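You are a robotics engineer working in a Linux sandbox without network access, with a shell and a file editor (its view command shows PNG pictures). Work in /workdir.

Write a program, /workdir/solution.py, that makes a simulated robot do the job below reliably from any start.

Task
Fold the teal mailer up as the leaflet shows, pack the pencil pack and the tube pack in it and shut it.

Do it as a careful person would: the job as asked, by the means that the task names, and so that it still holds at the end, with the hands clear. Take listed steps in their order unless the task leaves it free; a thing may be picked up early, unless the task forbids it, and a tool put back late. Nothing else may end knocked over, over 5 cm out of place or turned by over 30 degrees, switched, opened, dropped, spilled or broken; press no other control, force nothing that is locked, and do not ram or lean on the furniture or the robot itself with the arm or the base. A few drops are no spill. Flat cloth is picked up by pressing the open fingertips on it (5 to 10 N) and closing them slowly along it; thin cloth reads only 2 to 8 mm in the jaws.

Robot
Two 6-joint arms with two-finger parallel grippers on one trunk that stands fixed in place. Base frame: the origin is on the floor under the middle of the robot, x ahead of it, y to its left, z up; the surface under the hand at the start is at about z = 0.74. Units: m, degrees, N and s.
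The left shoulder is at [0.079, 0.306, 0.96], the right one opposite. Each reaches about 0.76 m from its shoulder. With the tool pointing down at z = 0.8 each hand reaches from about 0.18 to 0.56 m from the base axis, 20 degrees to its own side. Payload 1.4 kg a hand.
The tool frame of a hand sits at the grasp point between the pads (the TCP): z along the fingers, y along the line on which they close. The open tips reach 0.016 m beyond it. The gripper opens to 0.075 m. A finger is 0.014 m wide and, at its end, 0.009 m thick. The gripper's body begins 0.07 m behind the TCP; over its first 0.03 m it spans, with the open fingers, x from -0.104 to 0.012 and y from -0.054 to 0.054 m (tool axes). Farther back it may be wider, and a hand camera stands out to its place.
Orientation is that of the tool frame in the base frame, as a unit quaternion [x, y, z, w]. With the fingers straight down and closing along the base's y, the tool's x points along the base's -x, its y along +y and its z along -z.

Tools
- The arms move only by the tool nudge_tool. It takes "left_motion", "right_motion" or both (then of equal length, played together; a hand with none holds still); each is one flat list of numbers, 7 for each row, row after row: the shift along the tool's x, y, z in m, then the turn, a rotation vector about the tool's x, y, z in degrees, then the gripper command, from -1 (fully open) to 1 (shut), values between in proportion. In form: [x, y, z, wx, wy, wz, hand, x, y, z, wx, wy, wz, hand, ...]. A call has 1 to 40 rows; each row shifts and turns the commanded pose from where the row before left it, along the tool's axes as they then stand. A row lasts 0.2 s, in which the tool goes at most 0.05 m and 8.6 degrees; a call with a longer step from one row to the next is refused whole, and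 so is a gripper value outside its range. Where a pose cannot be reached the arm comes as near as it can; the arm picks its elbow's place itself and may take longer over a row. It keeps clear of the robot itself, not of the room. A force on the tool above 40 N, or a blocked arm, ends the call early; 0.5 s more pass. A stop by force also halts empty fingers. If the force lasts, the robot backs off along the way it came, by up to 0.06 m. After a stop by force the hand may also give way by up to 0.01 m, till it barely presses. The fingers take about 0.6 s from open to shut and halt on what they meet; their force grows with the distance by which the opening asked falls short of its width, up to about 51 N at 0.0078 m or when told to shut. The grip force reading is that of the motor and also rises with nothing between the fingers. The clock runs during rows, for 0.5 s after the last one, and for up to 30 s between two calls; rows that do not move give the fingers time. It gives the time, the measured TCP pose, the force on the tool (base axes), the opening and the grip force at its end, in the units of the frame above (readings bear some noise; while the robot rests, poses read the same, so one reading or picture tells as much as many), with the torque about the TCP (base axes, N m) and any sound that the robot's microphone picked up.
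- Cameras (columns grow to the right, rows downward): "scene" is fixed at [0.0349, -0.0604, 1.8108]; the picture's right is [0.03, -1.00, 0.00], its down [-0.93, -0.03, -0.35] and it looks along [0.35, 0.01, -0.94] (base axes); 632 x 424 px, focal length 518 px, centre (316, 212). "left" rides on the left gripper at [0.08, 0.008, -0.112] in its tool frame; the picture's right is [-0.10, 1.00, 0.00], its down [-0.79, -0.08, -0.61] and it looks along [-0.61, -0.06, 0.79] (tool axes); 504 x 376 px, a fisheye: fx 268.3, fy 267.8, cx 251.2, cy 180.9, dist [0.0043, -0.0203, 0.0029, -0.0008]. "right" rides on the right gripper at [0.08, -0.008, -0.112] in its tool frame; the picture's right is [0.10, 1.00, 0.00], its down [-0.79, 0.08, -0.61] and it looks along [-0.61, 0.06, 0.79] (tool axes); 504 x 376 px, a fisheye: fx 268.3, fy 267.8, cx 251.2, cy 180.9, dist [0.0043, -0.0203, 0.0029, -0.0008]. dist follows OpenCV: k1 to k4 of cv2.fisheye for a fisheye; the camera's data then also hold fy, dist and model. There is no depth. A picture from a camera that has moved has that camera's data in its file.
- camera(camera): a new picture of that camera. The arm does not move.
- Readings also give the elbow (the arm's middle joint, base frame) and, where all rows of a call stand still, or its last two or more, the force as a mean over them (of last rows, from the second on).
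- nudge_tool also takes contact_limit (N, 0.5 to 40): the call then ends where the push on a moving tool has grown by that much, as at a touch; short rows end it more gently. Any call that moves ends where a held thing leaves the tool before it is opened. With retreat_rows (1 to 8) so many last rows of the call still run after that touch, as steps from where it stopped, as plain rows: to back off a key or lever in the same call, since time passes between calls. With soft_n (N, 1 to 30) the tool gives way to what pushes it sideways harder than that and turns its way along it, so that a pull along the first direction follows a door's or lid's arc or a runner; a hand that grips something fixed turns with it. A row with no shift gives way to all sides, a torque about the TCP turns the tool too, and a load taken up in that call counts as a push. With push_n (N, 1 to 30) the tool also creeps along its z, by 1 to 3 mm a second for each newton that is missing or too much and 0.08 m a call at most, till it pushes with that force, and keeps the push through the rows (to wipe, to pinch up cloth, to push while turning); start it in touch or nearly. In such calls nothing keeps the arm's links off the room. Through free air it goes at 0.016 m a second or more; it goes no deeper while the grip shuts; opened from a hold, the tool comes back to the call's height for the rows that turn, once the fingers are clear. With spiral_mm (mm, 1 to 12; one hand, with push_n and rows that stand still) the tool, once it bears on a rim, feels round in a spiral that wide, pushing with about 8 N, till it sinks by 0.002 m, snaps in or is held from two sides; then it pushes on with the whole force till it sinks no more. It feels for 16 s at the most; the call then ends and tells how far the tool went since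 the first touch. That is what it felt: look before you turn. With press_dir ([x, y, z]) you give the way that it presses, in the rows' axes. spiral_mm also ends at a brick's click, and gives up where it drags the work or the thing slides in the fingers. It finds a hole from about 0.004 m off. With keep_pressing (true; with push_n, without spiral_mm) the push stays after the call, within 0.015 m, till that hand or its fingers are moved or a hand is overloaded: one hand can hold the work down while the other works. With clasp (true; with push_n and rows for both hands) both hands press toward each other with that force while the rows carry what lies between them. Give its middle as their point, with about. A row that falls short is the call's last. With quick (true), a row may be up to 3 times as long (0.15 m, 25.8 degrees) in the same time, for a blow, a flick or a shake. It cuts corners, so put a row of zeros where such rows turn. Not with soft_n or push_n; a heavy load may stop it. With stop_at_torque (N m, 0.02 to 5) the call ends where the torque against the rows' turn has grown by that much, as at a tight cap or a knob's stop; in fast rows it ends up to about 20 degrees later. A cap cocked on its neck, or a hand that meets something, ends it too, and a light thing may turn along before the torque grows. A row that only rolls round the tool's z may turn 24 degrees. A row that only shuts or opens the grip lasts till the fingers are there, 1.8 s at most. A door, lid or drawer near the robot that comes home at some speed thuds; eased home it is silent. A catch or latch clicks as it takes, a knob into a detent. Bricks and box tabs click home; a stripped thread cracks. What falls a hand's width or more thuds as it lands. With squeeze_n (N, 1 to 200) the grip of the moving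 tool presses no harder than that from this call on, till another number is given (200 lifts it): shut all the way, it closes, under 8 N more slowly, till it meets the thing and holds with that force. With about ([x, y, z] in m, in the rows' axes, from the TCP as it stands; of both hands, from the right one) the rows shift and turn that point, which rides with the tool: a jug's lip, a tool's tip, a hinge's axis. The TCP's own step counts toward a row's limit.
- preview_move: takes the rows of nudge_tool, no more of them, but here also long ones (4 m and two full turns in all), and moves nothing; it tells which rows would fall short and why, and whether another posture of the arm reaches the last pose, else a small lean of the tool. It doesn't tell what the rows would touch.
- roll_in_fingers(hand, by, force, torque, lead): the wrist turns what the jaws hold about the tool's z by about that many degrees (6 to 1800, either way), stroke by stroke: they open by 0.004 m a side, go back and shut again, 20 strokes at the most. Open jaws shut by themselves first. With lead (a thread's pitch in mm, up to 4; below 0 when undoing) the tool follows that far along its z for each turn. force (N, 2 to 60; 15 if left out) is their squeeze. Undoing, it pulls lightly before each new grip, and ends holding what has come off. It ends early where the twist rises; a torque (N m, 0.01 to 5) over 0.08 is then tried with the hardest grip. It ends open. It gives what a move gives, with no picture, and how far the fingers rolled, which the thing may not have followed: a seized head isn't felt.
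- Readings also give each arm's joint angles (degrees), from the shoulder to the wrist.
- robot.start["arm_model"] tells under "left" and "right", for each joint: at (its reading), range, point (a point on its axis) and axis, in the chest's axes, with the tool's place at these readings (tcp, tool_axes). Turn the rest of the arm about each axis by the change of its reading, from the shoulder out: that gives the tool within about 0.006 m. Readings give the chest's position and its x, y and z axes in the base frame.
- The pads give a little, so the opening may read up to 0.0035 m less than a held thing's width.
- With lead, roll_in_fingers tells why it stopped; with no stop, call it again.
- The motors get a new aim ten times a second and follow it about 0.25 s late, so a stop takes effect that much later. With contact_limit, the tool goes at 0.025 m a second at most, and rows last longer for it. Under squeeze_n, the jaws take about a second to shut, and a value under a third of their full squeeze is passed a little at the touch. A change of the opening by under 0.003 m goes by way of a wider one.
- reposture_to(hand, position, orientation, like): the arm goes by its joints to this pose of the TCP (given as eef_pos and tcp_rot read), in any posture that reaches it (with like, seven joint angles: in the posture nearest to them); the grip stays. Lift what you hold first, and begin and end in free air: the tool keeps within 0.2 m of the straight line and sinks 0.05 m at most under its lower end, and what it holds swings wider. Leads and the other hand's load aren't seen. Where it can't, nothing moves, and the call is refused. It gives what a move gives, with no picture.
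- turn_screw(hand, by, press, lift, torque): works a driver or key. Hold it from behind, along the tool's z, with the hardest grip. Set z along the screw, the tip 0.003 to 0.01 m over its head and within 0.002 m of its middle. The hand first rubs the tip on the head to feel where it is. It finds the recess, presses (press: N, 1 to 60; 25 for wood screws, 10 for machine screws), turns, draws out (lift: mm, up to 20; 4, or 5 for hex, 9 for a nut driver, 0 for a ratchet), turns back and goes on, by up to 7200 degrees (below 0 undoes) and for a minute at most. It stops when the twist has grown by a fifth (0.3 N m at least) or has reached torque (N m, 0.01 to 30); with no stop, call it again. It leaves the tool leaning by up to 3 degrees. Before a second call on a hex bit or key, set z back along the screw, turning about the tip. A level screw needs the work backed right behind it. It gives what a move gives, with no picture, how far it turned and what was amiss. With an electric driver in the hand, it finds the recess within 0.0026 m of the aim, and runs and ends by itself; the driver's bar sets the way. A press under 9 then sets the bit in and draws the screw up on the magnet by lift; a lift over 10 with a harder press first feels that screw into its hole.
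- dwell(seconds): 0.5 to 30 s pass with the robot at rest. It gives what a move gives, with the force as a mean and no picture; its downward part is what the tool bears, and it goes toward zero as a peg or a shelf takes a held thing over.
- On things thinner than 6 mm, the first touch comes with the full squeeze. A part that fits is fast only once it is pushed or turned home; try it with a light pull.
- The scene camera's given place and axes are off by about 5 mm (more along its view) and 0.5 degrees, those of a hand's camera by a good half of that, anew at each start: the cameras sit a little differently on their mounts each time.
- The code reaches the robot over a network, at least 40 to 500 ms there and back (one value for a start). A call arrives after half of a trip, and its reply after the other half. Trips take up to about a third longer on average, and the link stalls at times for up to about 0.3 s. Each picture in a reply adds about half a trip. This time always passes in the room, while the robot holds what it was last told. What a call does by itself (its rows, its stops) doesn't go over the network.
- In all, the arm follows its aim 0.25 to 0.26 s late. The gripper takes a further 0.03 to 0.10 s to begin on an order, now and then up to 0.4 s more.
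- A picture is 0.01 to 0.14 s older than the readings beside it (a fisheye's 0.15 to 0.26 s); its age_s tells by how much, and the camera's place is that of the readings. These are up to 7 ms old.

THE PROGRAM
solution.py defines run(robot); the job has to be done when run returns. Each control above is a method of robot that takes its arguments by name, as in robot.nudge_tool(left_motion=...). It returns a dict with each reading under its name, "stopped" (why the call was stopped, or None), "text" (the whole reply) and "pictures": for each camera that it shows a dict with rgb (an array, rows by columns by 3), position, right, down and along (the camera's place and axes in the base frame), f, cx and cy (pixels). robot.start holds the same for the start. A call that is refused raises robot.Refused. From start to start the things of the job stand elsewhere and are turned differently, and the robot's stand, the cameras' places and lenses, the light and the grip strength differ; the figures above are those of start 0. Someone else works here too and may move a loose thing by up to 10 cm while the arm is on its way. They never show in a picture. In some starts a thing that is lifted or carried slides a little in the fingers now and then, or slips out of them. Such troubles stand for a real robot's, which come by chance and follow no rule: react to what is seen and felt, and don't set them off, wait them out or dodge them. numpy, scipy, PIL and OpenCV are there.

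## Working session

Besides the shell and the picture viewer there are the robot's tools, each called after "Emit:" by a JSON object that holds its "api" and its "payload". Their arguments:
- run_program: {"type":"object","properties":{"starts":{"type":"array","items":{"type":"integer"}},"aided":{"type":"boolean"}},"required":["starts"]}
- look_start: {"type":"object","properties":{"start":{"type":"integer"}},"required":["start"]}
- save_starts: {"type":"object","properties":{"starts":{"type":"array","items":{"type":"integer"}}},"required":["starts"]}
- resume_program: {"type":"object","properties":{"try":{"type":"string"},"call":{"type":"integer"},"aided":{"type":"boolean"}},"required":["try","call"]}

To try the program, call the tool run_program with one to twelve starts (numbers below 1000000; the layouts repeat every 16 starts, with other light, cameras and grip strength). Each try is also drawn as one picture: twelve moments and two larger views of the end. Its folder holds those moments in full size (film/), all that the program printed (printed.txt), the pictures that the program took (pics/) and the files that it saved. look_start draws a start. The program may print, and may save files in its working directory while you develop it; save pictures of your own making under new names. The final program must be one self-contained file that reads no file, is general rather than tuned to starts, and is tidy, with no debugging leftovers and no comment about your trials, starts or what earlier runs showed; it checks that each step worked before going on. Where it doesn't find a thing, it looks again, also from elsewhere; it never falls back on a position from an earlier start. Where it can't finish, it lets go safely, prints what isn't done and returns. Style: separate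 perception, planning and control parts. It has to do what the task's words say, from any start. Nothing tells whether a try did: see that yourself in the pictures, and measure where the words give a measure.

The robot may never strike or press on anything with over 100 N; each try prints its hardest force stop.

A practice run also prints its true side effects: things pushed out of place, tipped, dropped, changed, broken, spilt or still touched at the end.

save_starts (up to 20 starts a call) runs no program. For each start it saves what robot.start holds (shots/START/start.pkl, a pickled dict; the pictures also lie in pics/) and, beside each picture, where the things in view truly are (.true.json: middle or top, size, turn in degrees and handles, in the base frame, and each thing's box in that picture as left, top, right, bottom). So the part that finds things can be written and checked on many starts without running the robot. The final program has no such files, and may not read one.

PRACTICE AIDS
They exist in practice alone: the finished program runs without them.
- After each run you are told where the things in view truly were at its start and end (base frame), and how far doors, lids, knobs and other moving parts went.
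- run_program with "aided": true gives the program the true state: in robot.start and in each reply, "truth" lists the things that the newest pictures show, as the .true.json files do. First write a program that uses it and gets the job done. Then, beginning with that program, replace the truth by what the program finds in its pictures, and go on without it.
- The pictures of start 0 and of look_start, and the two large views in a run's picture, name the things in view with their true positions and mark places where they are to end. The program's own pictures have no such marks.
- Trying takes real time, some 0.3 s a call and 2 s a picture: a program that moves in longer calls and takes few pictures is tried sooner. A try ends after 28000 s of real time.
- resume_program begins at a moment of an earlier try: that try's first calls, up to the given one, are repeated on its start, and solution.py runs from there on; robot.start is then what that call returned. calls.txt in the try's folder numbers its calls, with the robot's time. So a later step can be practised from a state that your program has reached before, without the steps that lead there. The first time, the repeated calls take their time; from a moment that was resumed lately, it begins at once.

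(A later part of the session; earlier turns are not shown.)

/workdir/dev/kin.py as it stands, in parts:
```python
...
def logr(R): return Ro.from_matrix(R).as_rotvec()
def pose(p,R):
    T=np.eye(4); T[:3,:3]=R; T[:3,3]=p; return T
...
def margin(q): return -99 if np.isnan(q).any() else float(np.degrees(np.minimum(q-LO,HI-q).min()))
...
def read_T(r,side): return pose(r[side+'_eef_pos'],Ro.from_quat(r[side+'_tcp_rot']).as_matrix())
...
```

```bash
cd /workdir; cat dev/rig.py dev/rig2.py dev/cam.py; cat dev/mountfit.py dev/flatfit.py
```

```text
"""Development rig: tracks the commanded poses, logs every call."""
import pickle, numpy as np
from kin import *
from PIL import Image
DOWN=frame([0,0,-1],[-1,0,0])
def lerp(A,B,t): return pose(A[:3,3]*(1-t)+B[:3,3]*t, A[:3,:3]@rv(t*logr(A[:3,:3].T@B[:3,:3])))
def nsteps(A,B,ds,da):
    return max(1,int(np.ceil(max(np.linalg.norm(A[:3,3]-B[:3,3])/ds,np.degrees(np.linalg.norm(logr(A[:3,:3].T@B[:3,:3])))/da)-1e-9)))
def dense(A,way,ds=.03,da=7):
    out=[]
    for B in way:
        n=nsteps(A,B,ds,da); out+=[lerp(A,B,(i+1)/n) for i in range(n)]; A=B
    return out
class Rig:
    def __init__(s,robot):
        s.r=robot; s.last=robot.start; s.log=[]; s.n=0
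        s.cmd={h:read_T(robot.start,h) for h in SIGN}; s.grip={h:(1. if robot.start[h+'_gripper_width']<.01 else -1.) for h in SIGN}
        s.truth={}; s.note(robot.start,'start')
    def note(s,r,kind,**kw):
        for t in r.get('truth',[]): s.truth[t['name'].replace('teal mailer ','')]=dict(t,stamp=s.n)
        s.log.append(dict(kind=kind,n=s.n,cmd={h:s.cmd[h].copy() for h in SIGN},reply={k:v for k,v in r.items() if k!='text'},state={k:v for k,v in s.last.items() if k not in('text','pictures','truth')},**kw))
    def save(s): pickle.dump(s.log,open('log.pkl','wb'))
    def T(s,h): return read_T(s.last,h)
    def q(s,h): return read_q(s.last,h)
    def play(s,paths,grips=None,**kw):
        grips=grips or {}
        n=max(len(p) for p in paths.values()); res=None
        for h in grips: s.grip[h]=grips[h]
        for a in range(0,n,40):
            args={};seg={}
            for h,p in paths.items():
                p=(list(p)+[p[-1]]*(n-len(p)))[a:a+40]; prev=s.cmd[h]; rows=[]
                for B in p:
                    D=inv(prev)@B; rows+=[*D[:3,3],*np.degrees(logr(D[:3,:3])),s.grip[h]]; prev=B
                args[h+'_motion']=[round(float(v),6) for v in rows]; seg[h]=[s.cmd[h]]+p
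            res=s.r.nudge_tool(**args,**kw); s.n+=1; s.last=res
            for h in paths:
                s.cmd[h]=seg[h][-1]
                if res['stopped']:
                    P=np.array([T[:3,3] for T in seg[h]]); m=s.T(h)[:3,3]; d=P[1:]-P[:-1]
                    t=np.clip(((m-P[:-1])*d).sum(1)/((d*d).sum(1)+1e-12),0,1); k=np.argmin(np.linalg.norm(P[:-1]+t[:,None]*d-m,axis=1))
                    s.cmd[h]=lerp(seg[h][k],seg[h][k+1],t[k])
            for k in res:
                if 'out of reach' in k:
                    print('   SHORT',k[:5],res[k]); h=k.split()[0]; s.cmd[h]=s.T(h)
            s.note(res,'nudge',kw=kw,seg=seg)
            if res['stopped']: print('   stopped:',res['stopped'][:150]); break
        return res
    def go(s,h,*way,grip=None,ds=.03,da=7,hold=0,**kw):
        p=dense(s.cmd[h],way,ds,da); p+=[p[-1]]*hold
        bad=min(margin(ik(h,T)) for T in p)
        if bad<0: print('   WARNING margin',h,bad)
        return s.play({h:p},{} if grip is None else {h:grip},**kw)
    def go2(s,L,R,ds=.03,da=7,**kw):
        return s.play({'left':dense(s.cmd['left'],L,ds,da),'right':dense(s.cmd['right'],R,ds,da)},**kw)
    def repo(s,h,T):
        res=s.r.reposture_to(hand=h,position=[float(v) for v in T[:3,3]],orientation=[float(v) for v in Ro.from_matrix(T[:3,:3]).as_quat()])
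        s.n+=1; s.last=res; s.cmd[h]=T.copy(); s.note(res,'repo'); return res
    def dwell(s,t):
        res=s.r.dwell(seconds=t); s.n+=1; s.last=res; s.note(res,'dwell'); return res
    def cam(s,c,name=None):
        res=s.r.camera(camera=c); s.n+=1; s.note(res,'cam',cam=c,name=name)
        if name: Image.fromarray(res['pictures'][c]['rgb']).save(name+'.png')
        return res['pictures'][c]
    def angles(s,*names):
        return ' '.join(f"{k}={v['now']}{'' if v['stamp']==s.n else '*'}" for k,v in s.truth.items() if 'now' in v and (k in names or (not names and abs(v['now'])>.5)))
    def mailer(s):
        m=s.truth['teal mailer']; return pose([*m['centre'][:2],.74],rot([0,0,1],m['yaw']))
TIP=.016
def tip(M,p,z,x):
    """tool pose with the fingertip at p, fingers along z, tool x about x (all in frame M)"""
    R=frame(z,x); return M@pose(np.asarray(p,float)-TIP*R[:,2],R)
def tip_of(M,T): return (inv(M)@T@[0,0,TIP,1])[:3]
def sd(a): return np.sin(np.radians(a))
def cd(a): return np.cos(np.radians(a))
def shift(T,d): return pose(T[:3,3]+d,T[:3,:3])

def st(g,tag,hands='lr'):
    M=g.mailer(); m=g.truth['teal mailer']; f=lambda v:'['+' '.join('%.0f'%x for x in v)+']'
    print(g.n,tag,'t',g.last['time'],f(np.array(m['centre'])*1e3),m['yaw'],m['tilt'],g.angles(),*['| '+h[0].upper()+f(tip_of(M,g.T(h))*1e3)+'F'+f(M[:3,:3].T@g.last[h+'_force']) for h in SIGN if h[0] in hands])
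from rig import *
from flatfit import *
import mountfit
KJ=np.array([80,80,80,25,15,10.]); DB=np.radians([.3,1.0,.6,.55,.5,.4])
class Rig2(Rig):
    """paths are given for the TRUE tool; adds visual correction, friction and force feed-forward"""
    def __init__(s,robot):
        super().__init__(robot); s.want={h:s.cmd[h].copy() for h in SIGN}; s.corr={h:(np.zeros(3),np.eye(3)) for h in SIGN}
        s.b={h:np.zeros(6) for h in SIGN}; s.F={h:np.zeros(3) for h in SIGN}
        s.mount={h:mountfit.calibrate(Cam(robot.start['pictures'][h]),h) for h in SIGN}
    def toread(s,h,T): dp,dR=s.corr[h]; return pose(T[:3,3]-dp,dR.T@T[:3,:3])
    def T(s,h): T=read_T(s.last,h); dp,dR=s.corr[h]; return pose(T[:3,3]+dp,dR@T[:3,:3])
    def mv(s,ways,F=None,grip=None,ds=.03,da=7,hold=0,**kw):
        paths={}; F=F or {}
        for h,way in ways.items():
            way=way if isinstance(way,list) else [way]
            P=dense(s.want[h],way,ds,da); P+=[P[-1]]*hold; q0=ik(h,s.toread(h,s.want[h])); out=[]; F1=np.array(F.get(h,s.F[h]),float)
            for i,T in enumerate(P):
                Tr=s.toread(h,T); q=ik(h,Tr)
                if margin(q)<0: print('   LIMIT',h,np.degrees(q)); raise SystemExit
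                s.b[h]=np.clip(s.b[h]+(q-q0)/np.radians(.1),-1,1); q0=q
                f=s.F[h]+(F1-s.F[h])*min(1,(i+1)/2); W=np.r_[f,np.cross(Tr[:3,2]*TIP,f)]
                out.append(fk(h,q+DB*s.b[h]+jac(h,q).T@W/KJ))
            paths[h]=dense(s.cmd[h],out,.049,8.5); s.want[h]=P[-1]; s.F[h]=F1
        res=s.play(paths,grip,**kw)
        if res['stopped'] or any('out of reach' in k for k in res):
            for h in SIGN: s.want[h]=s.T(h); s.cmd[h]=read_T(res,h); s.F[h]=np.zeros(3)
        return res
    def exact(s):
        # mailer frame from all part centres is not needed: 1 mm / 1 deg truth
        return s.mailer()
    def see(s,h,name=None,M=None):
        p=s.cam(h,name); c=Cam(p); M=(s.mailer() if M is None else M)@pose([0,0,.003],np.eye(3)); Tr=read_T(s.last,h); mount=s.mount[h]
        P,N=samples(HALF); T,a,b,m,C=fit(c,inv(M)@s.T(h)@mount,P,N); Tt=M@T@inv(mount)
        s.corr[h]=(Tt[:3,3]-Tr[:3,3],Tt[:3,:3]@Tr[:3,:3].T); s.want[h]=s.T(h); return inv(M)@Tt,a,b
import numpy as np, cv2
from kin import *
class Cam:
    def __init__(s,p):
        s.rgb=p['rgb']; R=np.c_[p['right'],p['down'],p['along']]; u,_,v=np.linalg.svd(R)
        s.T=pose(p['position'],u@v); s.f=np.array([p['f'],p.get('fy',p['f'])]); s.c=np.array([p['cx'],p['cy']]); s.k=np.array(p['dist']) if p.get('model')=='fisheye' else None
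    def proj_c(s,X):
        if s.k is None: return X[...,:2]/np.maximum(X[...,2:],1e-6)*s.f+s.c
        r=np.linalg.norm(X[...,:2],axis=-1,keepdims=True)+1e-12; t=np.arctan2(r,X[...,2:]); t2=t*t; k=s.k
        return X[...,:2]/r*t*(1+t2*(k[0]+t2*(k[1]+t2*(k[2]+t2*k[3]))))*s.f+s.c
    def proj(s,X,T=None):
        T=s.T if T is None else T
        return s.proj_c((np.asarray(X,float)-T[:3,3])@T[:3,:3])
    def ray_c(s,uv):
        m=(np.asarray(uv,float)-s.c)/s.f
        if s.k is None: return np.concatenate([m,np.ones(m.shape[:-1]+(1,))],-1)
        d=np.linalg.norm(m,axis=-1,keepdims=True)+1e-12; t=d.copy(); k=s.k
        for _ in range(8): t2=t*t; t=d/(1+t2*(k[0]+t2*(k[1]+t2*(k[2]+t2*k[3]))))
        return np.concatenate([m/d*np.sin(t),np.cos(t)],-1)
    def hit(s,uv,z,T=None):
        T=s.T if T is None else T; d=s.ray_c(uv)@T[:3,:3].T
        return T[:3,3]+d*((z-T[2,3])/d[...,2:])
    def rectify(s,o,a,b,ra,rb,res,T=None):
        A,B=np.meshgrid(np.arange(ra[0],ra[1],res),np.arange(rb[1],rb[0],-res))
        uv=s.proj(np.asarray(o)+A[...,None]*a+B[...,None]*b,T).astype(np.float32)
        return cv2.remap(s.rgb,uv[...,0],uv[...,1],cv2.INTER_CUBIC)
def grid(im,ra,rb,res,step=.01):
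    im=im.copy(); ov=im.copy()
    for x in np.arange(np.ceil(ra[0]/step),ra[1]/step):
        c=int(round((x*step-ra[0])/res)); cv2.line(ov,(c,0),(c,im.shape[0]),(255,255,0) if x else (255,0,0),1); cv2.putText(im,'%d'%round(x*step*1e3),(c-8,10),0,.33,(255,0,0))
    for y in np.arange(np.ceil(rb[0]/step),rb[1]/step):
        c=int(round((rb[1]-y*step)/res)); cv2.line(ov,(0,c),(im.shape[1],c),(255,255,0) if y else (255,0,0),1); cv2.putText(im,'%d'%round(y*step*1e3),(0,c),0,.33,(255,0,0))
    return cv2.addWeighted(im,.75,ov,.25,0)
import sys,pickle; sys.path.insert(0,'/workdir/dev')
from cam import *
from scipy.ndimage import map_coordinates
from scipy.optimize import least_squares
from PIL import Image
def nominal(h):
    s=SIGN[h]; a=unit([-.6091,-s*.0598,.7908]); r=unit([-s*.0977,.9952,0]); r=unit(r-a*(a@r))
    return pose([.0803,s*.0078,-.1116],np.c_[r,np.cross(a,r),a])
def model(v):
    # outer edge tip->knee->base, tip end, inner edge
    o=np.array([[5,v[0],v[1]],[5,v[2],v[3]],[5,v[4],-55]]); i=np.array([[v[5],0,v[1]],[v[6],v[8],-20],[v[7],v[9],-40]]); e=np.array([[5,v[0]-1.5,v[1]],[5,v[0]-1.4,v[1]]]); e=np.array([[4,0,v[1]],[4,v[0],v[1]]])
    P=[];D=[]
    for s in (1,-1):
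        for L,ns,sg in ((o,(8,8),1),(i,(8,4),-1),(e,(2,),1)):
            for a,b,n in zip(L[:-1],L[1:],ns):
                for t in (np.arange(n)+1)/(n+1):
                    p=a+(b-a)*t; P.append([p[0],s*(p[1]+37.5),p[2]]); d=(b-a)*sg*s*(-1 if L is e else 1)*(-1 if L is e else 1); D.append([d[0],s*d[1],d[2]])
    D=np.array(D); return np.array(P)*1e-3,D/np.linalg.norm(D,axis=1,keepdims=True)
def upd(T,x): return pose(T[:3,3]+x[:3]*1e-3,rv(np.radians(x[3:]))@T[:3,:3])
def find(c,T,P,D,rg):
    g=np.log(cv2.GaussianBlur(c.rgb.astype(np.float32).mean(2),(0,0),.6)+20); g=cv2.GaussianBlur(c.rgb.astype(np.float32).mean(2),(0,0),.6)
    uv=c.proj(P,T); tg=c.proj(P+D*1e-3,T)-uv; n=np.c_[tg[:,1],-tg[:,0]]; n/=np.linalg.norm(n,axis=1,keepdims=True)
    t=np.arange(-rg-1,rg+1.01,.25); S=uv[:,None]+t[None,:,None]*n[:,None]; a=map_coordinates(g,[S[...,1],S[...,0]],order=1)
    d=a[:,8:]-a[:,:-8]; k=d.argmax(1); good=(d.max(1)>25)&(k>0)&(k<d.shape[1]-1)
    w=np.clip(d-.6*d.max(1,keepdims=True),0,None)*(abs(np.arange(d.shape[1])-k[:,None])<8); off=(w*t[4:-4]).sum(1)/(w.sum(1)+1e-9)
    return uv+off[:,None]*n,n,good
if __name__=='__main__':
    I=[(i,h,Cam(pickle.load(open(f'/workdir/shots/{i}/start.pkl','rb'))['pictures'][h])) for i in range(16) for h in SIGN]
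    v=np.array([2,13,6,-17,21,-3,-35,-65,0,0.]); X=np.zeros((len(I),6))
    for rg in (16,12,8,5,3,3):
        P,D=model(v); obs=[find(c,upd(nominal(h),x),P,D,rg) for (i,h,c),x in zip(I,X)]
        def res(p):
            P,_=model(p[:10]); Xs=p[10:].reshape(-1,6)
            return np.concatenate([np.r_[((c.proj(P,upd(nominal(h),x))-t)*n).sum(1)*g/.3,x/[3,3,3,.3,.3,.3]] for (i,h,c),x,(t,n,g) in zip(I,Xs,obs)]+[p[8:10]/2,Xs.mean(0)/.01])
        from scipy.sparse import lil_matrix
        m=len(P)+6; sp=lil_matrix((m*len(I)+8,10+6*len(I))); sp[:,:10]=1
        for k in range(len(I)): sp[k*m:(k+1)*m,10+6*k:16+6*k]=1
        sp[-6:,:]=1
        r=least_squares(res,np.r_[v,X.ravel()],loss='soft_l1',f_scale=2,max_nfev=8); v=r.x[:10]; X=r.x[10:].reshape(-1,6)
        print(rg,v.round(2),np.median(abs(r.fun)),X.mean(0).round(2),X.std(0).round(2))
    for (i,h,c),x,o in zip(I,X,obs):
        if i in (1,3,6): print(i,h,x.round(2),o[2].sum())
    ims=[]
    for k in (2,3,12,13):
        i,h,c=I[k]; im=cv2.resize(c.rgb[120:310,80:430],None,fx=2.5,fy=2.5,interpolation=cv2.INTER_CUBIC)
        for p in c.proj(model(v)[0],upd(nominal(h),X[k])): cv2.circle(im,tuple(int(round(a)) for a in (p-[80,120]+.5)*2.5-.5),1,(255,0,0),-1)
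        ims.append(im)
    Image.fromarray(np.vstack([np.hstack(ims[:2]),np.hstack(ims[2:])])).save('/workdir/tmp/m.png')
V=np.array([3.33,18.57,8.37,-9.78,27.06,-2.85,-40.74,-60.83,2.28,4.41])
def calibrate(c,h):
    P,D=model(V); x=np.zeros(6)
    for rg in (14,10,6,3,3):
        t,n,g=find(c,upd(nominal(h),x),P,D,rg)
        x=least_squares(lambda x:np.r_[((c.proj(P,upd(nominal(h),x))-t)*n).sum(1)*g/.3,x/[3,3,3,.25,.25,.25]],x,loss='soft_l1',f_scale=2).x
    return upd(nominal(h),x)
import numpy as np, cv2
from cam import *
from scipy.ndimage import map_coordinates
HALF=[(11,-109.5),(84,-109.5),None,(86,-107),(108,-107),(130,-92),(130,-55),None,(133,-53),(146,-53),None,(150,-49.5),(209.5,-47),(209.5,-10),None,(209.5,10),(209.5,47),(150,49.5),None,(146,53),(133,53),None,(130,55),(130,92),(108,107),(95,107),None,(95,121),(105,129),(115,140),(125,154),(125,186),(80,202),None,(71,212),(71,238),None,(49,260),(0,260)]
def samples(half,step=4):
    P=[];D=[]
    for s in (1,-1):
        for a,b in zip(half[:-1],half[1:]):
            if a is None or b is None: continue
            a=np.array(a,float);b=np.array(b,float);L=np.linalg.norm(b-a);n=max(1,int(L/step));d=(b-a)/L
            for t in (np.arange(n)+.5)/n:
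                p=a+(b-a)*t; P.append([s*p[0],p[1],0]); D.append([s*d[1],-d[0],0])
    return np.array(P)*1e-3,np.array(D)
def tealness(rgb):
    f=rgb.astype(np.float32); return cv2.GaussianBlur((f[...,1]+f[...,2])/2-f[...,0],(0,0),.6), f.mean(2)
def fit(c,T,P,N,ranges=(30,30,15,15,8,4,4,3)):
    te,br=tealness(c.rgb); H,W=te.shape; lev=np.percentile(te,97)
    for rg in ranges:
        uv=c.proj(P,T); tg=c.proj(P+np.cross([0,0,1],N)*1e-3,T)-uv; n=np.c_[tg[:,1],-tg[:,0]]; n/=np.linalg.norm(n,axis=1,keepdims=True)
        n*=np.sign(((c.proj(P+N*1e-3,T)-uv)*n).sum(1))[:,None]
        t=np.arange(-rg-5,rg+5.01,.5); S=uv[:,None]+t[None,:,None]*n[:,None]
        a=map_coordinates(te,[S[...,1],S[...,0]],order=1,cval=np.nan); b=map_coordinates(br,[S[...,1],S[...,0]],order=1,cval=np.nan)
        g=a[:,8:-12]-a[:,12:-8]; ok=(a[:,4:-16]>.55*lev)&(a[:,16:-4]<.35*lev)&(b[:,20:]>.75*b[:,:-20])
        g=np.where(ok&np.isfinite(g),g,0)*np.exp(-.5*(t[10:-10]/rg/1.5)**2); k=g.argmax(1); i=np.arange(len(k)); good=(g[i,k]>.15*lev)&(k>0)&(k<g.shape[1]-1)
        k=np.clip(k,1,g.shape[1]-2); g0,g1,g2=g[i,k-1],g[i,k],g[i,k+1]
        off=t[10:-10][k]+.5*np.clip(.5*(g0-g2)/(g0-2*g1+g2-1e-9),-.5,.5)
        tgt=uv+off[:,None]*n; Pg,ng,tgt=P[good],n[good],tgt[good]
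        for it in range(5):
            r=((c.proj(Pg,T)-tgt)*ng).sum(1); J=np.zeros((len(r),6))
            def upd(d): return pose(T[:3,3]+d[:3],rv(d[3:])@T[:3,:3])
            for j in range(6):
                d=np.zeros(6); d[j]=1e-5; J[:,j]=(((c.proj(Pg,upd(d))-tgt)*ng).sum(1)-r)/1e-5
            w=1/(1+(r/max(.7,rg/5))**2)
            A=J.T@(J*w[:,None])+np.diag([1e4]*3+[400]*3); T=upd(-np.linalg.solve(A,J.T@(w*r)))
    return T,(np.abs(r)<1).sum(),len(r),np.median(np.abs(r)),np.linalg.inv(A)
```

Emit:
{"api": "look_start", "payload": {"start": 3}}

```text
time: 0.0
left_eef_pos: [0.3619, 0.1601, 0.9539]
left_tcp_rot: [0.0, 1.0, -0.01, 0.005]
left_force: [1.4, 0.5, 0.1]
left_ft_torque: [-0.01, 0.0, 0.0]
left_gripper_width: 0.0749
left_gripper_force: 0.1
left_joint angles: [21.7, 21.6, 0.0, 84.6, 72.8, 89.2, 21.7]
left_elbow: [0.1675, 0.257, 1.2032]
right_eef_pos: [0.274, -0.4497, 0.9506]
right_tcp_rot: [0.003, 1.0, -0.004, -0.005]
right_force: [0.2, 0.1, 0.7]
right_ft_torque: [-0.02, -0.04, -0.02]
right_gripper_width: 0.0753
right_gripper_force: 0.0
right_joint angles: [-29.9, 6.3, 0.0, 104.7, 69.2, 90.6, -29.6]
right_elbow: [0.1022, -0.3219, 1.2225]
chest position: [0.0001, 0.0002, 0.9599]
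chest axes: [[1.0, 0.0, 0.0], [0.0, 1.0, 0.0], [0.0, 0.0, 1.0]]
pictures: runs/027_start3/pics/000_scene.png, runs/027_start3/pics/000_right.png, runs/027_start3/pics/000_left.png
```

View /workdir/runs/027_start3/pics/000_scene.png

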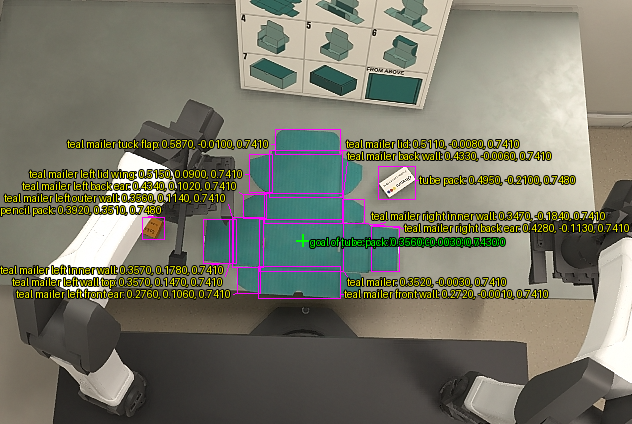

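```bash
cd /workdir; cat runs/026_start3/printed.txt | cut -c1-220; ls shots/3 shots/3/pics; cat shots/3/pics/*scene.true.json | python3 -c "
import json,sys
d=json.load(sys.stdin)
for t in d if isinstance(d,list) else d.values(): print(t)
" | cut -c1-330
```

```text
3 press t 7.0 [352 -3 741] -92.0 0  | L[-5 -2 4]z[-1 -0]F[-1 -0 8] 74.8mm 0N
4 drag t 8.4 [352 -3 741] -92.0 0  | L[-2 1 3]z[-1 -1]F[3 -2 9] 74.5mm 0N
5 drag t 9.7 [358 -1 741] -91.0 0  | L[3 5 3]z[-0 -1]F[1 -3 7] 74.5mm 0N
6 up t 11.7 [358 -1 742] -91.0 0  | L[6 4 62]z[0 -1]F[-1 0 -1] 75.2mm 0N
9 press t 16.3 [359 -1 742] -91.0 0  | L[-118 -8 3]z[-0 -1]F[1 -3 14] 74.6mm 0N
10 drag t 17.7 [362 4 742] -85.0 0  | L[-118 -11 4]z[-1 1]F[-1 2 8] 74.6mm 0N
11 drag t 19.1 [363 8 742] -76.0 0  | L[-123 -11 4]z[-1 1]F[1 4 6] 74.6mm 0N
12 drag t 20.4 [364 8 741] -67.0 0  | L[-126 -12 4]z[-2 1]F[-2 3 7] 74.6mm 0N
13 drag t 21.7 [370 7 742] -58.0 0  | L[-130 -14 3]z[-3 0]F[-2 2 8] 74.6mm 0N
14 up t 23.6 [370 7 742] -58.0 0 left front ear=0.6 | L[-131 -12 64]z[-3 0]F[1 1 -1] 75.0mm 0N
18 touch [-39. -31.   5.] [-0.0383 -0.0309  0.    ] t 28.8 [370 7 742] -58.0 0 left front ear=0.6 | L[-40 -77 3]z[-0 3]F[-2 1 5] 74.9mm 0N
19 press [-43. -37.  -1.] t 30.9 [370 7 741] -58.0 0 left front ear=0.6 | L[-43 -82 -2]z[-1 1]F[2 3 21] 74.4mm 0N
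20 squeeze [-44. -41.  -2.] t 32.6 [367 6 741] -58.0 0 left front ear=0.9 | L[-43 -80 -3]z[-0 1]F[3 3 28] 68.3mm 7N
21 lift [-45. -37.  -3.] t 34.9 [367 6 741] -58.0 0 left front ear=0.9 front wall=9.6 | L[-44 -76 2]z[-1 -7]F[1 -1 25] 67.4mm 10N
22 lift [-46. -35.  -5.] t 37.1 [367 6 741] -58.0 0 left front ear=0.9 front wall=26.8 | L[-45 -71 9]z[-1 -20]F[3 0 25] 66.0mm 8N
23 lift [-46. -35.  -7.] t 39.0 [367 6 741] -58.0 0 left front ear=0.9 front wall=44.7 | L[-46 -65 15]z[-1 -33]F[4 2 24] 63.1mm 5N
24 open t 41.8 [373 11 742] -59.0 0 left outer wall=0.6 left front ear=0.9 front wall=17.8 | L[-47 -86 73]z[-1 -0]F[2 -0 -1] 75.0mm 0N
   STOP None [('left ', "row 9 (row 9: the arm would meet the robot's body; short by 0.015 m and 0.0 degrees)")]
25 beside t 44.3 [373 11 742] -59.0 0 left outer wall=0.6 left front ear=0.9 front wall=17.8 | L[-43 -95 50]z[-0 38]F[-0 -1 1] 39.7mm 0N
   STOP None [('left ', "row 1 (row 1: the arm would meet the robot's body; short by 0.013 m and 1.0 degrees)")]
26 under t 45.2 [373 11 742] -59.0 0 left outer wall=0.6 left front ear=0.9 front wall=17.8 | L[-43 -95 50]z[-0 38]F[-0 -0 1] 39.7mm 0N
   STOP None [('left ', "row 1 (row 1: the arm would meet the robot's body; short by 0.012 m and 1.0 degrees)")]
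28 clamp t 47.3 [373 11 742] -59.0 0 left outer wall=0.6 left front ear=0.9 front wall=17.8 | L[-43 -95 50]z[-0 38]F[0 -0 0] 33.5mm 0N
30 turn t 49.2 [373 11 742] -59.0 0 left outer wall=0.6 left front ear=0.9 front wall=17.8 | L[-48 -62 32]z[-1 14]F[1 1 -0] 0.0mm 39N
31 turn t 50.7 [373 11 742] -59.0 0 left outer wall=0.6 left front ear=0.9 front wall=17.8 | L[-46 -42 33]z[-1 -9]F[-2 -0 0] 0.0mm 39N
32 turn t 52.2 [373 11 742] -59.0 0 left outer wall=0.6 left front ear=0.9 front wall=17.8 | L[-44 -22 25]z[-1 -33]F[-4 -2 0] 0.0mm 39N
   LIMIT left [ 30.1632  77.8982  41.0765  92.8965  46.1368 -46.1832]
shots/3:
pics
start.pkl

shots/3/pics:
000_left.json
000_left.png
000_left.true.json
000_right.json
000_right.png
000_right.true.json
000_scene.json
000_scene.png
000_scene.true.json
0.0
[{'name': 'teal mailer', 'centre': [0.352, -0.003, 0.741], 'size': [0.176, 0.103, 0.003], 'yaw': -92.0, 'tilt': 0, 'foot_top_z': [0.74, 0.743], 'box': [259, 219, 343, 271]}, {'name': 'pencil pack', 'centre': [0.392, 0.351, 0.748], 'size': [0.1, 0.04, 0.017], 'yaw': 69.0, 'tilt': 0, 'foot_top_z': [0.74, 0.757], 'box': [142, 217, 
```

```bash
cd /workdir; ls runs/018_start6 runs/018_start6/pics runs/026_start3 runs/026_start3/pics runs/018_start6/film; cat dev/mont.py; cat dev/armfit.py
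```

```text
runs/018_start6:
calls.txt
e.png
film
film.png
log.pkl
pics
printed.txt
solution.py

runs/018_start6/film:
00_0s.png
01_6s.png
02_14s.png
03_25s.png
04_30s.png
05_37s.png
06_49s.png
07_55s.png
08_62s.png
09_70s.png
10_90s.png
11_90s.png

runs/018_start6/pics:
000_left.json
000_left.png
000_right.json
000_right.png
000_scene.json
000_scene.png
002_right.json
002_right.png
035_right.json
035_right.png

runs/026_start3:
calls.txt
clamp.png
film
film.png
log.pkl
pics
printed.txt
solution.py
under.png

runs/026_start3/pics:
000_left.json
000_left.png
000_right.json
000_right.png
000_scene.json
000_scene.png
002_left.json
002_left.png
010_left.json
010_left.png
020_left.json
020_left.png
034_left.json
034_left.png
036_left.json
036_left.png
import sys
from PIL import Image, ImageDraw
def mont(files,out,cols=3,scale=1.0,crop=None):
    ims=[Image.open(f).convert('RGB') for f in files]
    if crop: ims=[i.crop(crop) for i in ims]
    ims=[i.resize((int(i.width*scale),int(i.height*scale)),Image.LANCZOS) for i in ims]
    w=max(i.width for i in ims); h=max(i.height for i in ims)
    W=Image.new('RGB',(w*min(cols,len(ims)),h*((len(ims)+cols-1)//cols)))
    for k,(i,f) in enumerate(zip(ims,files)):
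        ImageDraw.Draw(i).text((3,3),f.split('/')[-1][:-4],fill=(255,255,0)); W.paste(i,((k%cols)*w,(k//cols)*h))
    W.save(out)
if __name__=='__main__':
    mont(sys.argv[4:],sys.argv[1],int(sys.argv[2]),float(sys.argv[3]))
import sys,pickle; sys.path.insert(0,'/workdir/dev')
from kin import *
from scipy.optimize import least_squares
D=pickle.load(open('/workdir/tmp/calib.pkl','rb'))
def grav(h,q):
    T,p,a,Ts=fk_all(h,q)
    coms=[((p[1]+p[2])/2,1.2),((p[2]+p[3])/2,1.0),((p[3]+p[4])/2,.45),(p[4],.35),((T@[-.044,0,-.09,1])[:3],.7)]
    tau=np.zeros(6)
    for k,(c,m) in enumerate(coms):
        for j in range(k+2): tau[j]+=np.cross(c-p[j],[0,0,-9.81*m])@a[j]
    return tau
for d in D:
    h=d['h']; d['qc']=ik(h,d['cmd']); Q=np.array([ik(h,T) for T in d['seg']]); b=np.zeros(6)
    for dq in np.diff(Q,axis=0): b=np.clip(b+dq/np.radians(1),-1,1)
    d['dir']=b; d['g']=grav(h,d['q'])
    d['tool']=d['true']@inv(d['camT'])@d['read']; d['qt']=ik(h,d['tool'])
for run in ('008_start1','008_start6'):
  for h in SIGN:
    S=[d for d in D if d['run']==run and d['h']==h]
    print(run,h)
    E=np.degrees([d['qc']-d['q'] for d in S]); B=np.array([d['dir'] for d in S]); G=np.array([d['g'] for d in S])
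    for j in range(6):
        A=np.c_[np.ones(len(S)),B[:,j],G[:,j]]; x=np.linalg.lstsq(A,E[:,j],rcond=None)[0]
        Et=np.degrees([d['qt'][j]-d['q'][j] for d in S]); y=np.linalg.lstsq(A,Et,rcond=None)[0]
        print('  j%d cmd-read: c %.2f dir %.2f grav %.3f res %.2f | true-read: c %.2f dir %.2f grav %.3f res %.2f (std %.2f)  gmean %.1f gstd %.1f'%(j+1,*x,np.std(E[:,j]-A@x),*y,np.std(Et-A@y),Et.std(),G[:,j].mean(),G[:,j].std()))
    print('  tip err',np.array([diff(d['read'],d['tool']) for d in S]).mean(0).round(1),np.array([diff(d['read'],d['tool']) for d in S]).std(0).round(1))
    for name,use in (('offsets',[1,0,0,0]),('+mount',[1,1,0,0]),('+grav',[1,1,1,0]),('+dir',[1,1,1,1])):
        u=np.repeat(use,6)
        def res(x,raw=False):
            x=x*u; out=[]
            for d in S:
                T=fk(h,d['q']+np.radians(x[:6]+x[12:18]*d['g']+x[18:]*d['dir']))@pose(x[6:9]*1e-3,rv(np.radians(x[9:12])))
                out.append(diff(T,d['tool'])*[1,1,1,4,4,4])
            return np.array(out) if raw else np.r_[np.ravel(out),x*np.repeat([.1,.5,.3,.3],6)]
        r=least_squares(res,np.zeros(24)); print('   ',name,(res(r.x,True).std(0)/[1,1,1,4,4,4]).round(2))
    print(r.x.reshape(4,6).round(2))
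pickle.dump(D,open('/workdir/tmp/calib2.pkl','wb'))
```

```bash
cd /workdir; python3 dev/mont.py tmp/a.png 2 1.3 runs/018_start6/pics/035_right.png runs/026_start3/pics/036_left.png runs/026_start3/pics/020_left.png runs/018_start6/film/11_90s.png
```

```text
(no output)
```

View /workdir/tmp/a.png

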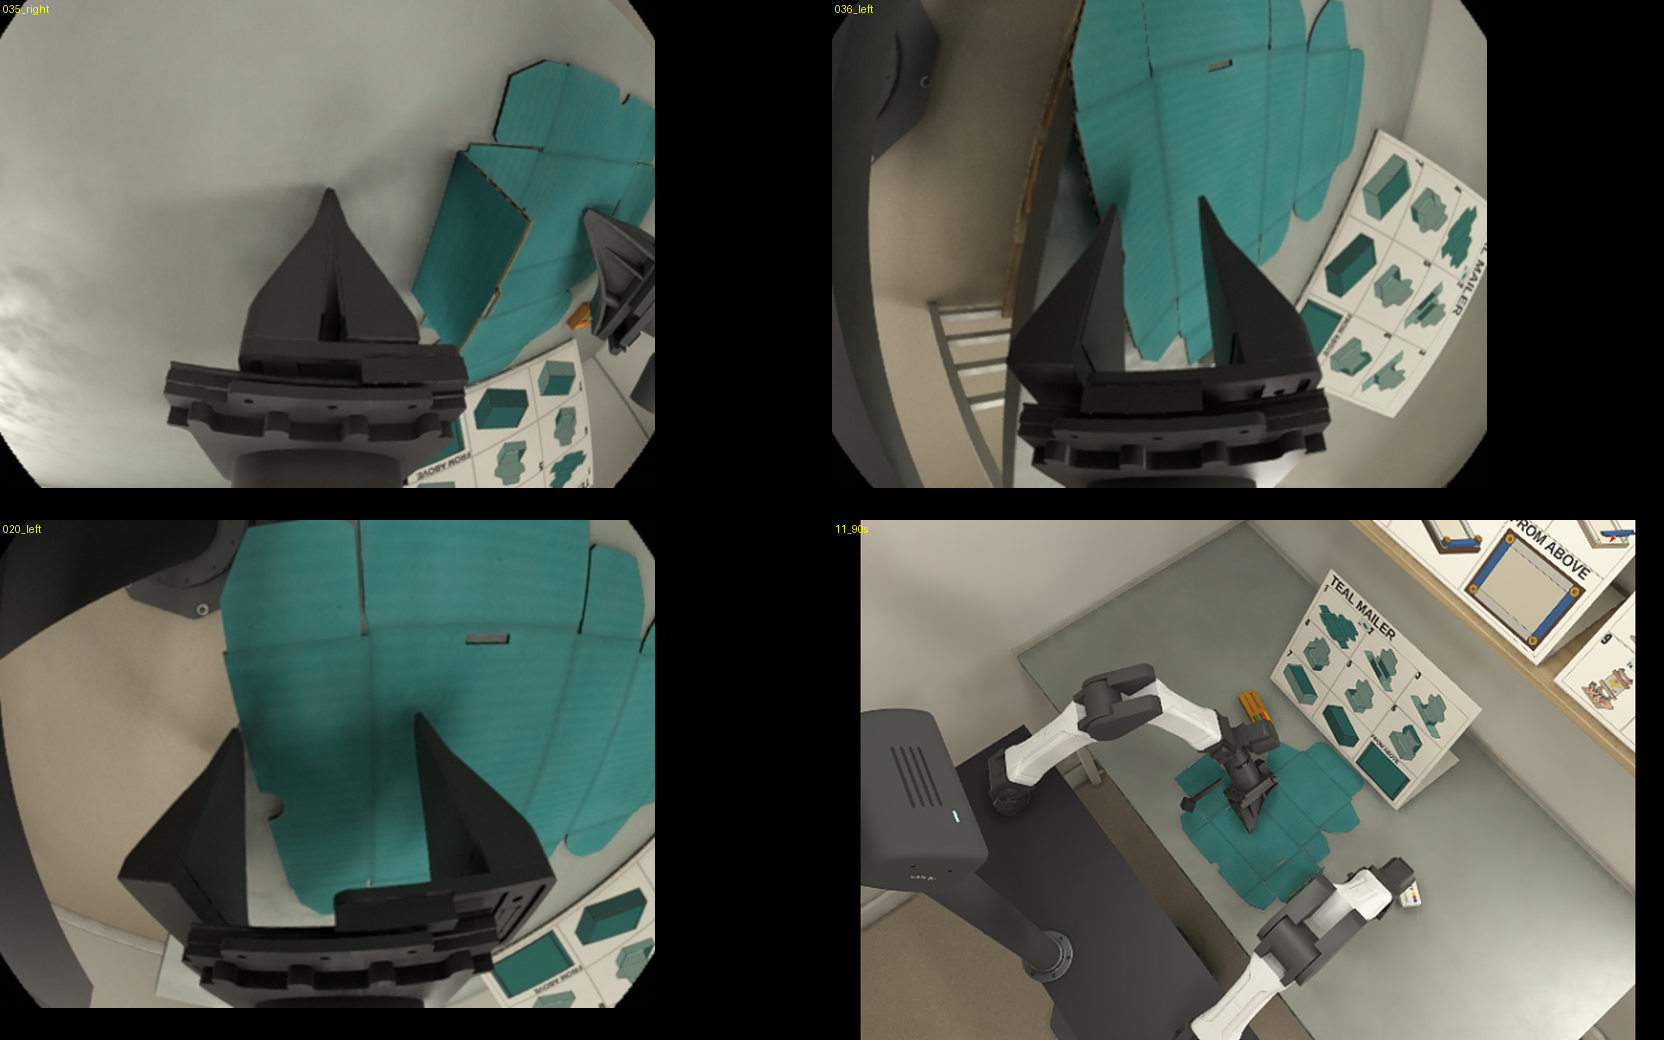

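```bash
cd /workdir; python3 dev/armfit.py 2>&1 | grep -v "^  j[0-9]" | cut -c1-160; python3 dev/armfit.py | grep "^  j" | cut -d'|' -f2 | head -12
```

```text
008_start1 left
  tip err [ 0.7 -2.5  0.8 -0.2 -0.6  1. ] [2.7 2.6 1.2 0.9 0.4 0.4]
    offsets [2.05 2.81 1.35 0.42 0.35 0.43]
    +mount [1.51 2.81 1.38 0.43 0.34 0.43]
    +grav [1.59 2.59 1.05 0.36 0.33 0.42]
    +dir [1.31 2.05 0.96 0.37 0.36 0.38]
[[ 0.21 -1.61  0.74 -0.79  0.36  2.16]
 [-0.61 -1.14  1.17  0.12 -0.06  0.79]
 [ 0.    0.11 -0.07  0.88  0.99 -0.  ]
 [-0.24 -0.14 -0.12 -0.07 -0.06 -0.13]]
008_start1 right
  tip err [ 0.5 -9.6 -0.6 -2.2  2.1 -1. ] [2.4 4.6 2.6 0.3 0.5 0.3]
    offsets [2.55 4.11 1.86 0.35 0.3  0.35]
    +mount [1.97 2.88 1.26 0.35 0.29 0.35]
    +grav [1.73 2.59 1.57 0.38 0.26 0.35]
    +dir [1.56 2.02 1.43 0.35 0.25 0.33]
[[-0.79  0.43 -1.18  3.86  0.2   0.79]
 [ 4.04  0.72 -1.09  0.05  0.07 -0.52]
 [-0.    0.07 -0.3   0.89  0.19  0.  ]
 [-0.22  0.02  0.12  0.02 -0.17 -0.09]]
008_start6 left
  tip err [-0.1  2.3 -4.1 -0.7  1.3 -0.3] [1.9 3.3 3.3 0.5 0.6 0.8]
    offsets [1.96 3.14 1.79 0.41 0.31 0.47]
    +mount [1.68 2.82 1.59 0.4  0.26 0.47]
    +grav [1.63 2.59 1.6  0.42 0.27 0.46]
    +dir [1.56 2.45 1.36 0.44 0.29 0.37]
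[[-0.75 -0.19 -0.66  0.44 -1.59 -0.36]
 [ 1.81 -0.75  2.99  0.18 -0.16  0.59]
 [-0.    0.05  0.07  0.82  0.34 -0.  ]
 [-0.15 -0.12  0.01 -0.06 -0.06 -0.09]]
008_start6 right
  tip err [-3.8  1.5  6.7  2.4 -1.4 -1.6] [3.3 3.8 2.9 1.  0.5 0.6]
    offsets [2.23 4.77 3.4  0.53 0.34 0.44]
    +mount [1.9  4.23 2.55 0.51 0.35 0.44]
    +grav [1.67 3.87 1.98 0.6  0.34 0.45]
    +dir [1.71 3.18 2.02 0.59 0.35 0.44]
[[ 0.06 -3.01  2.51 -3.25 -0.72  2.07]
 [ 1.13  0.2  -6.38  0.   -0.28 -0.07]
 [ 0.    0.13  0.1  -0.62  0.84  0.  ]
 [-0.22 -0.11 -0.14 -0.2  -0.1  -0.12]]
 true-read: c 0.38 dir -0.23 grav 0.000 res 0.41 (std 0.47)  gmean 0.0 gstd 0.0
 true-read: c -1.88 dir -0.31 grav 0.162 res 0.86 (std 0.89)  gmean 9.5 gstd 1.8
 true-read: c 2.86 dir -0.58 grav -0.559 res 1.53 (std 1.61)  gmean 4.5 gstd 0.6
 true-read: c -0.81 dir -0.23 grav -0.090 res 1.14 (std 1.16)  gmean 0.1 gstd 0.3
 true-read: c 0.30 dir 0.00 grav 1.415 res 0.46 (std 0.53)  gmean 0.0 gstd 0.2
 true-read: c 1.56 dir -0.42 grav 0.000 res 0.57 (std 0.71)  gmean 0.0 gstd 0.0
 true-read: c -0.80 dir -0.23 grav 0.000 res 0.53 (std 0.57)  gmean 0.0 gstd 0.0
 true-read: c -4.89 dir 0.06 grav 0.587 res 1.06 (std 1.37)  gmean 10.3 gstd 1.4
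 true-read: c 7.97 dir 0.64 grav -2.219 res 2.34 (std 2.63)  gmean 4.9 gstd 0.4
 true-read: c 4.17 dir 0.17 grav 1.174 res 1.73 (std 1.75)  gmean 0.4 gstd 0.2
 true-read: c 0.26 dir -0.20 grav 0.684 res 0.29 (std 0.37)  gmean -0.0 gstd 0.2
 true-read: c 0.15 dir 0.13 grav 0.000 res 0.66 (std 0.67)  gmean 0.0 gstd 0.0
```

```bash
cd /workdir; cat > solution.py <<'E'
import sys; sys.path.insert(0,'/workdir/dev')
from rig3 import *
import time
def rowto(A,B,g=1):
    D=inv(A)@B; return [float(v) for v in (*D[:3,3],*np.degrees(logr(D[:3,:3])),g)]
def run(robot):
    A={h:read_T(robot.start,h) for h in SIGN}
    def T(p,lean,h):
        R=rot([1,0,0],-lean*SIGN[h])@DOWN; return pose(np.array(p)-TIP*R[:,2],R)
    for d in (.1,.03):
        L=[T([.38,.2,.8],30,'left'),T([.38,d/2,.76],30,'left')]; R=[T([.38,-.2,.8],10,'right'),T([.38,-d/2,.76],10,'right')]
        t=time.time()
        r=robot.preview_move(left_motion=rowto(A['left'],L[0])+rowto(L[0],L[1]),right_motion=rowto(A['right'],R[0])+rowto(R[0],R[1]))
        print(time.time()-t,{k:v for k,v in r.items() if k not in('truth','pictures')})
    L=[T([.38,.2,.8],30,'left'),T([.1,0,.8],0,'left'),T([.38,.2,.8],30,'left'),T([.1,0.1,.8],0,'left')]
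    t=time.time()
    r=robot.preview_move(left_motion=sum([rowto(a,b) for a,b in zip([A['left']]+L[:-1],L)],[]))
    print(time.time()-t,{k:v for k,v in r.items() if k not in('truth','pictures')})
E
```

```text
(no output)
```

Emit:
{"api": "run_program", "payload": {"starts": [3], "aided": true}}

```text
start 3: the program ran to its end; ended at 1 s after 3 calls; force stops 0; side effects: none; picture: runs/028_start3/film.png
truly, at the start (base frame, m): teal mailer middle [0.352, -0.003, 0.741], turned -92.0 degrees; pencil pack middle [0.392, 0.351, 0.748], turned 69.0 degrees; teal mailer inside top [0.356, -0.003, 0.743], turned -92.0 degrees; tube pack middle [0.495, -0.21, 0.748], turned 126.0 degrees; teal mailer left inner wall middle [0.357, 0.178, 0.741], turned to -0.0 degrees (shut 90.0, open 0.0); teal mailer left wall top middle [0.357, 0.147, 0.741], turned to -0.0 degrees (shut 90.0, open 0.0); teal mailer left outer wall middle [0.356, 0.114, 0.741], turned to -0.0 degrees (shut 90.0, open 0.0); teal mailer left back ear middle [0.434, 0.102, 0.741], turned to 0.0 degrees (shut 90.0, open 0.0); teal mailer left front ear middle [0.276, 0.106, 0.741], turned to -0.0 degrees (shut 90.0, open 0.0); teal mailer left lid wing middle [0.515, 0.09, 0.741], turned to 0.0 degrees (shut 90.0, open 0.0); teal mailer back wall middle [0.433, -0.006, 0.741], turned to -0.0 degrees (shut 90.0, open 0.0); teal mailer front wall middle [0.272, -0.001, 0.741], turned to 0.0 degrees (shut 90.0, open 0.0); teal mailer lid middle [0.511, -0.008, 0.741], turned to -0.0 degrees (shut 90.0, open 0.0); teal mailer right inner wall middle [0.347, -0.184, 0.741], turned to -0.0 degrees (shut 90.0, open 0.0); teal mailer tuck flap middle [0.587, -0.01, 0.741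], turned to -0.0 degrees (shut 90.0, open 0.0); teal mailer right back ear middle [0.428, -0.113, 0.741], turned to 0.0 degrees (shut 90.0, open 0.0)
truly, at the end (base frame, m): teal mailer middle [0.352, -0.003, 0.741], turned -92.0 degrees; pencil pack middle [0.392, 0.351, 0.748], turned 69.0 degrees; teal mailer inside top [0.356, -0.003, 0.743], turned -92.0 degrees; tube pack middle [0.495, -0.21, 0.748], turned 126.0 degrees; teal mailer left inner wall middle [0.357, 0.178, 0.741], turned to -0.0 degrees (shut 90.0, open 0.0); teal mailer left wall top middle [0.357, 0.147, 0.741], turned to -0.0 degrees (shut 90.0, open 0.0); teal mailer left outer wall middle [0.356, 0.114, 0.741], turned to -0.0 degrees (shut 90.0, open 0.0); teal mailer left back ear middle [0.434, 0.102, 0.741], turned to 0.0 degrees (shut 90.0, open 0.0); teal mailer left front ear middle [0.276, 0.106, 0.741], turned to -0.0 degrees (shut 90.0, open 0.0); teal mailer left lid wing middle [0.515, 0.09, 0.741], turned to 0.0 degrees (shut 90.0, open 0.0); teal mailer back wall middle [0.433, -0.006, 0.741], turned to -0.0 degrees (shut 90.0, open 0.0); teal mailer front wall middle [0.272, -0.001, 0.741], turned to 0.0 degrees (shut 90.0, open 0.0); teal mailer lid middle [0.511, -0.008, 0.741], turned to -0.0 degrees (shut 90.0, open 0.0); teal mailer right inner wall middle [0.347, -0.184, 0.741], turned to -0.0 degrees (shut 90.0, open 0.0); teal mailer tuck flap middle [0.587, -0.01, 0.741], turned to -0.0 degrees (shut 90.0, open 0.0); teal mailer right back ear middle [0.428, -0.113, 0.741], turned to 0.0 degrees (shut 90.0, open 0.0)
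truly, parts that move: teal mailer left inner wall turns from 90 (shut) to 0 (open) degrees: -0 at the start, -0 to -0 on the way, -0 at the end; teal mailer left wall top turns from 90 (shut) to 0 (open) degrees: -0 at the start, -0 to -0 on the way, -0 at the end; teal mailer left outer wall turns from 90 (shut) to 0 (open) degrees: -0 at the start, -0 to -0 on the way, -0 at the end; teal mailer left back ear turns from 90 (shut) to 0 (open) degrees: 0 at the start, 0 to 0 on the way, 0 at the end; teal mailer left front ear turns from 90 (shut) to 0 (open) degrees: -0 at the start, -0 to -0 on the way, -0 at the end; teal mailer left lid wing turns from 90 (shut) to 0 (open) degrees: 0 at the start, 0 to 0 on the way, 0 at the end; teal mailer back wall turns from 90 (shut) to 0 (open) degrees: -0 at the start, -0 to -0 on the way, -0 at the end; teal mailer front wall turns from 90 (shut) to 0 (open) degrees: 0 at the start, 0 to 0 on the way, 0 at the end
0.39875197410583496 {'stopped': None, 'text': 'every row is in reach', 'every row is in reach': ''}
0.41236329078674316 {'stopped': None, 'text': 'every row is in reach', 'every row is in reach': ''}
0.558786153793335 {'stopped': None, 'text': "left hand would fall short: row 2, 3, 4 (row 2: the arm would meet the robot's body; short by 0.091 m and 7.0 degrees; no clear posture reaches the last pose from here)", 'left hand would fall short': "row 2, 3, 4 (row 2: the arm would meet the robot's body; short by 0.091 m and 7.0 degrees; no clear posture reaches the last pose from here)"}
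```

```bash
cd /workdir; cat > solution.py <<'E'
import sys; sys.path.insert(0,'/workdir/dev')
from rig3 import *
import time,re
def rowto(A,B,g=1):
    D=inv(A)@B; return [float(v) for v in (*D[:3,3],*np.degrees(logr(D[:3,:3])),g)]
def run(robot):
    g=Rig(robot); out=[]
    def T(p,lean,h,roll=0):
        R=rot([1,0,0],-lean*SIGN[h])@DOWN@rot([0,0,1],roll); return pose(np.array(p)-TIP*R[:,2],R)
    g.go('right',T([.38,-.25,.84],10,'right'),grip=1,ds=.045)
    for ll,lroll in ((0,0),(20,0),(35,0),(50,0),(20,80),(35,80)):
        TL=T([.38,0,.82],ll,'left',lroll); print('left',ll,lroll,TL[:3,0].round(1),margin(ik('left',TL)))
        g.go('left',TL,grip=1,ds=.045)
        for lr,rroll,dz in ((-15,0,0),(0,0,0),(0,0,.04),(15,0,0),(15,0,.04),(30,0,0),(30,0,.04),(15,-80,0),(0,90,0)):
            s=''
            for dx in (-.08,-.04,0,.04,.08):
                R0=T([.38+dx,-.25,.82+dz],lr,'right',rroll); R1=T([.38+dx,.02,.82+dz],lr,'right',rroll)
                r=robot.preview_move(right_motion=rowto(g.cmd['right'],R0)+rowto(R0,R1)); t=r['text']
                m=re.search(r'row (\d): ([^;]*); short by ([\d.]+)',t)
                s+=' %5s'%('ok' if not m else ('%.0f'%(float(m[3])*1e3-20)+('' if 'other arm' in m[2] and m[1]=='2' else '?'+m[1])))
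                out.append((g.cmd['left'],g.T('left'),R0,R1,t))
            print('   right',lr,rroll,dz,s)
    pickle.dump(out,open('coll.pkl','wb'))
E
```

```text
(no output)
```

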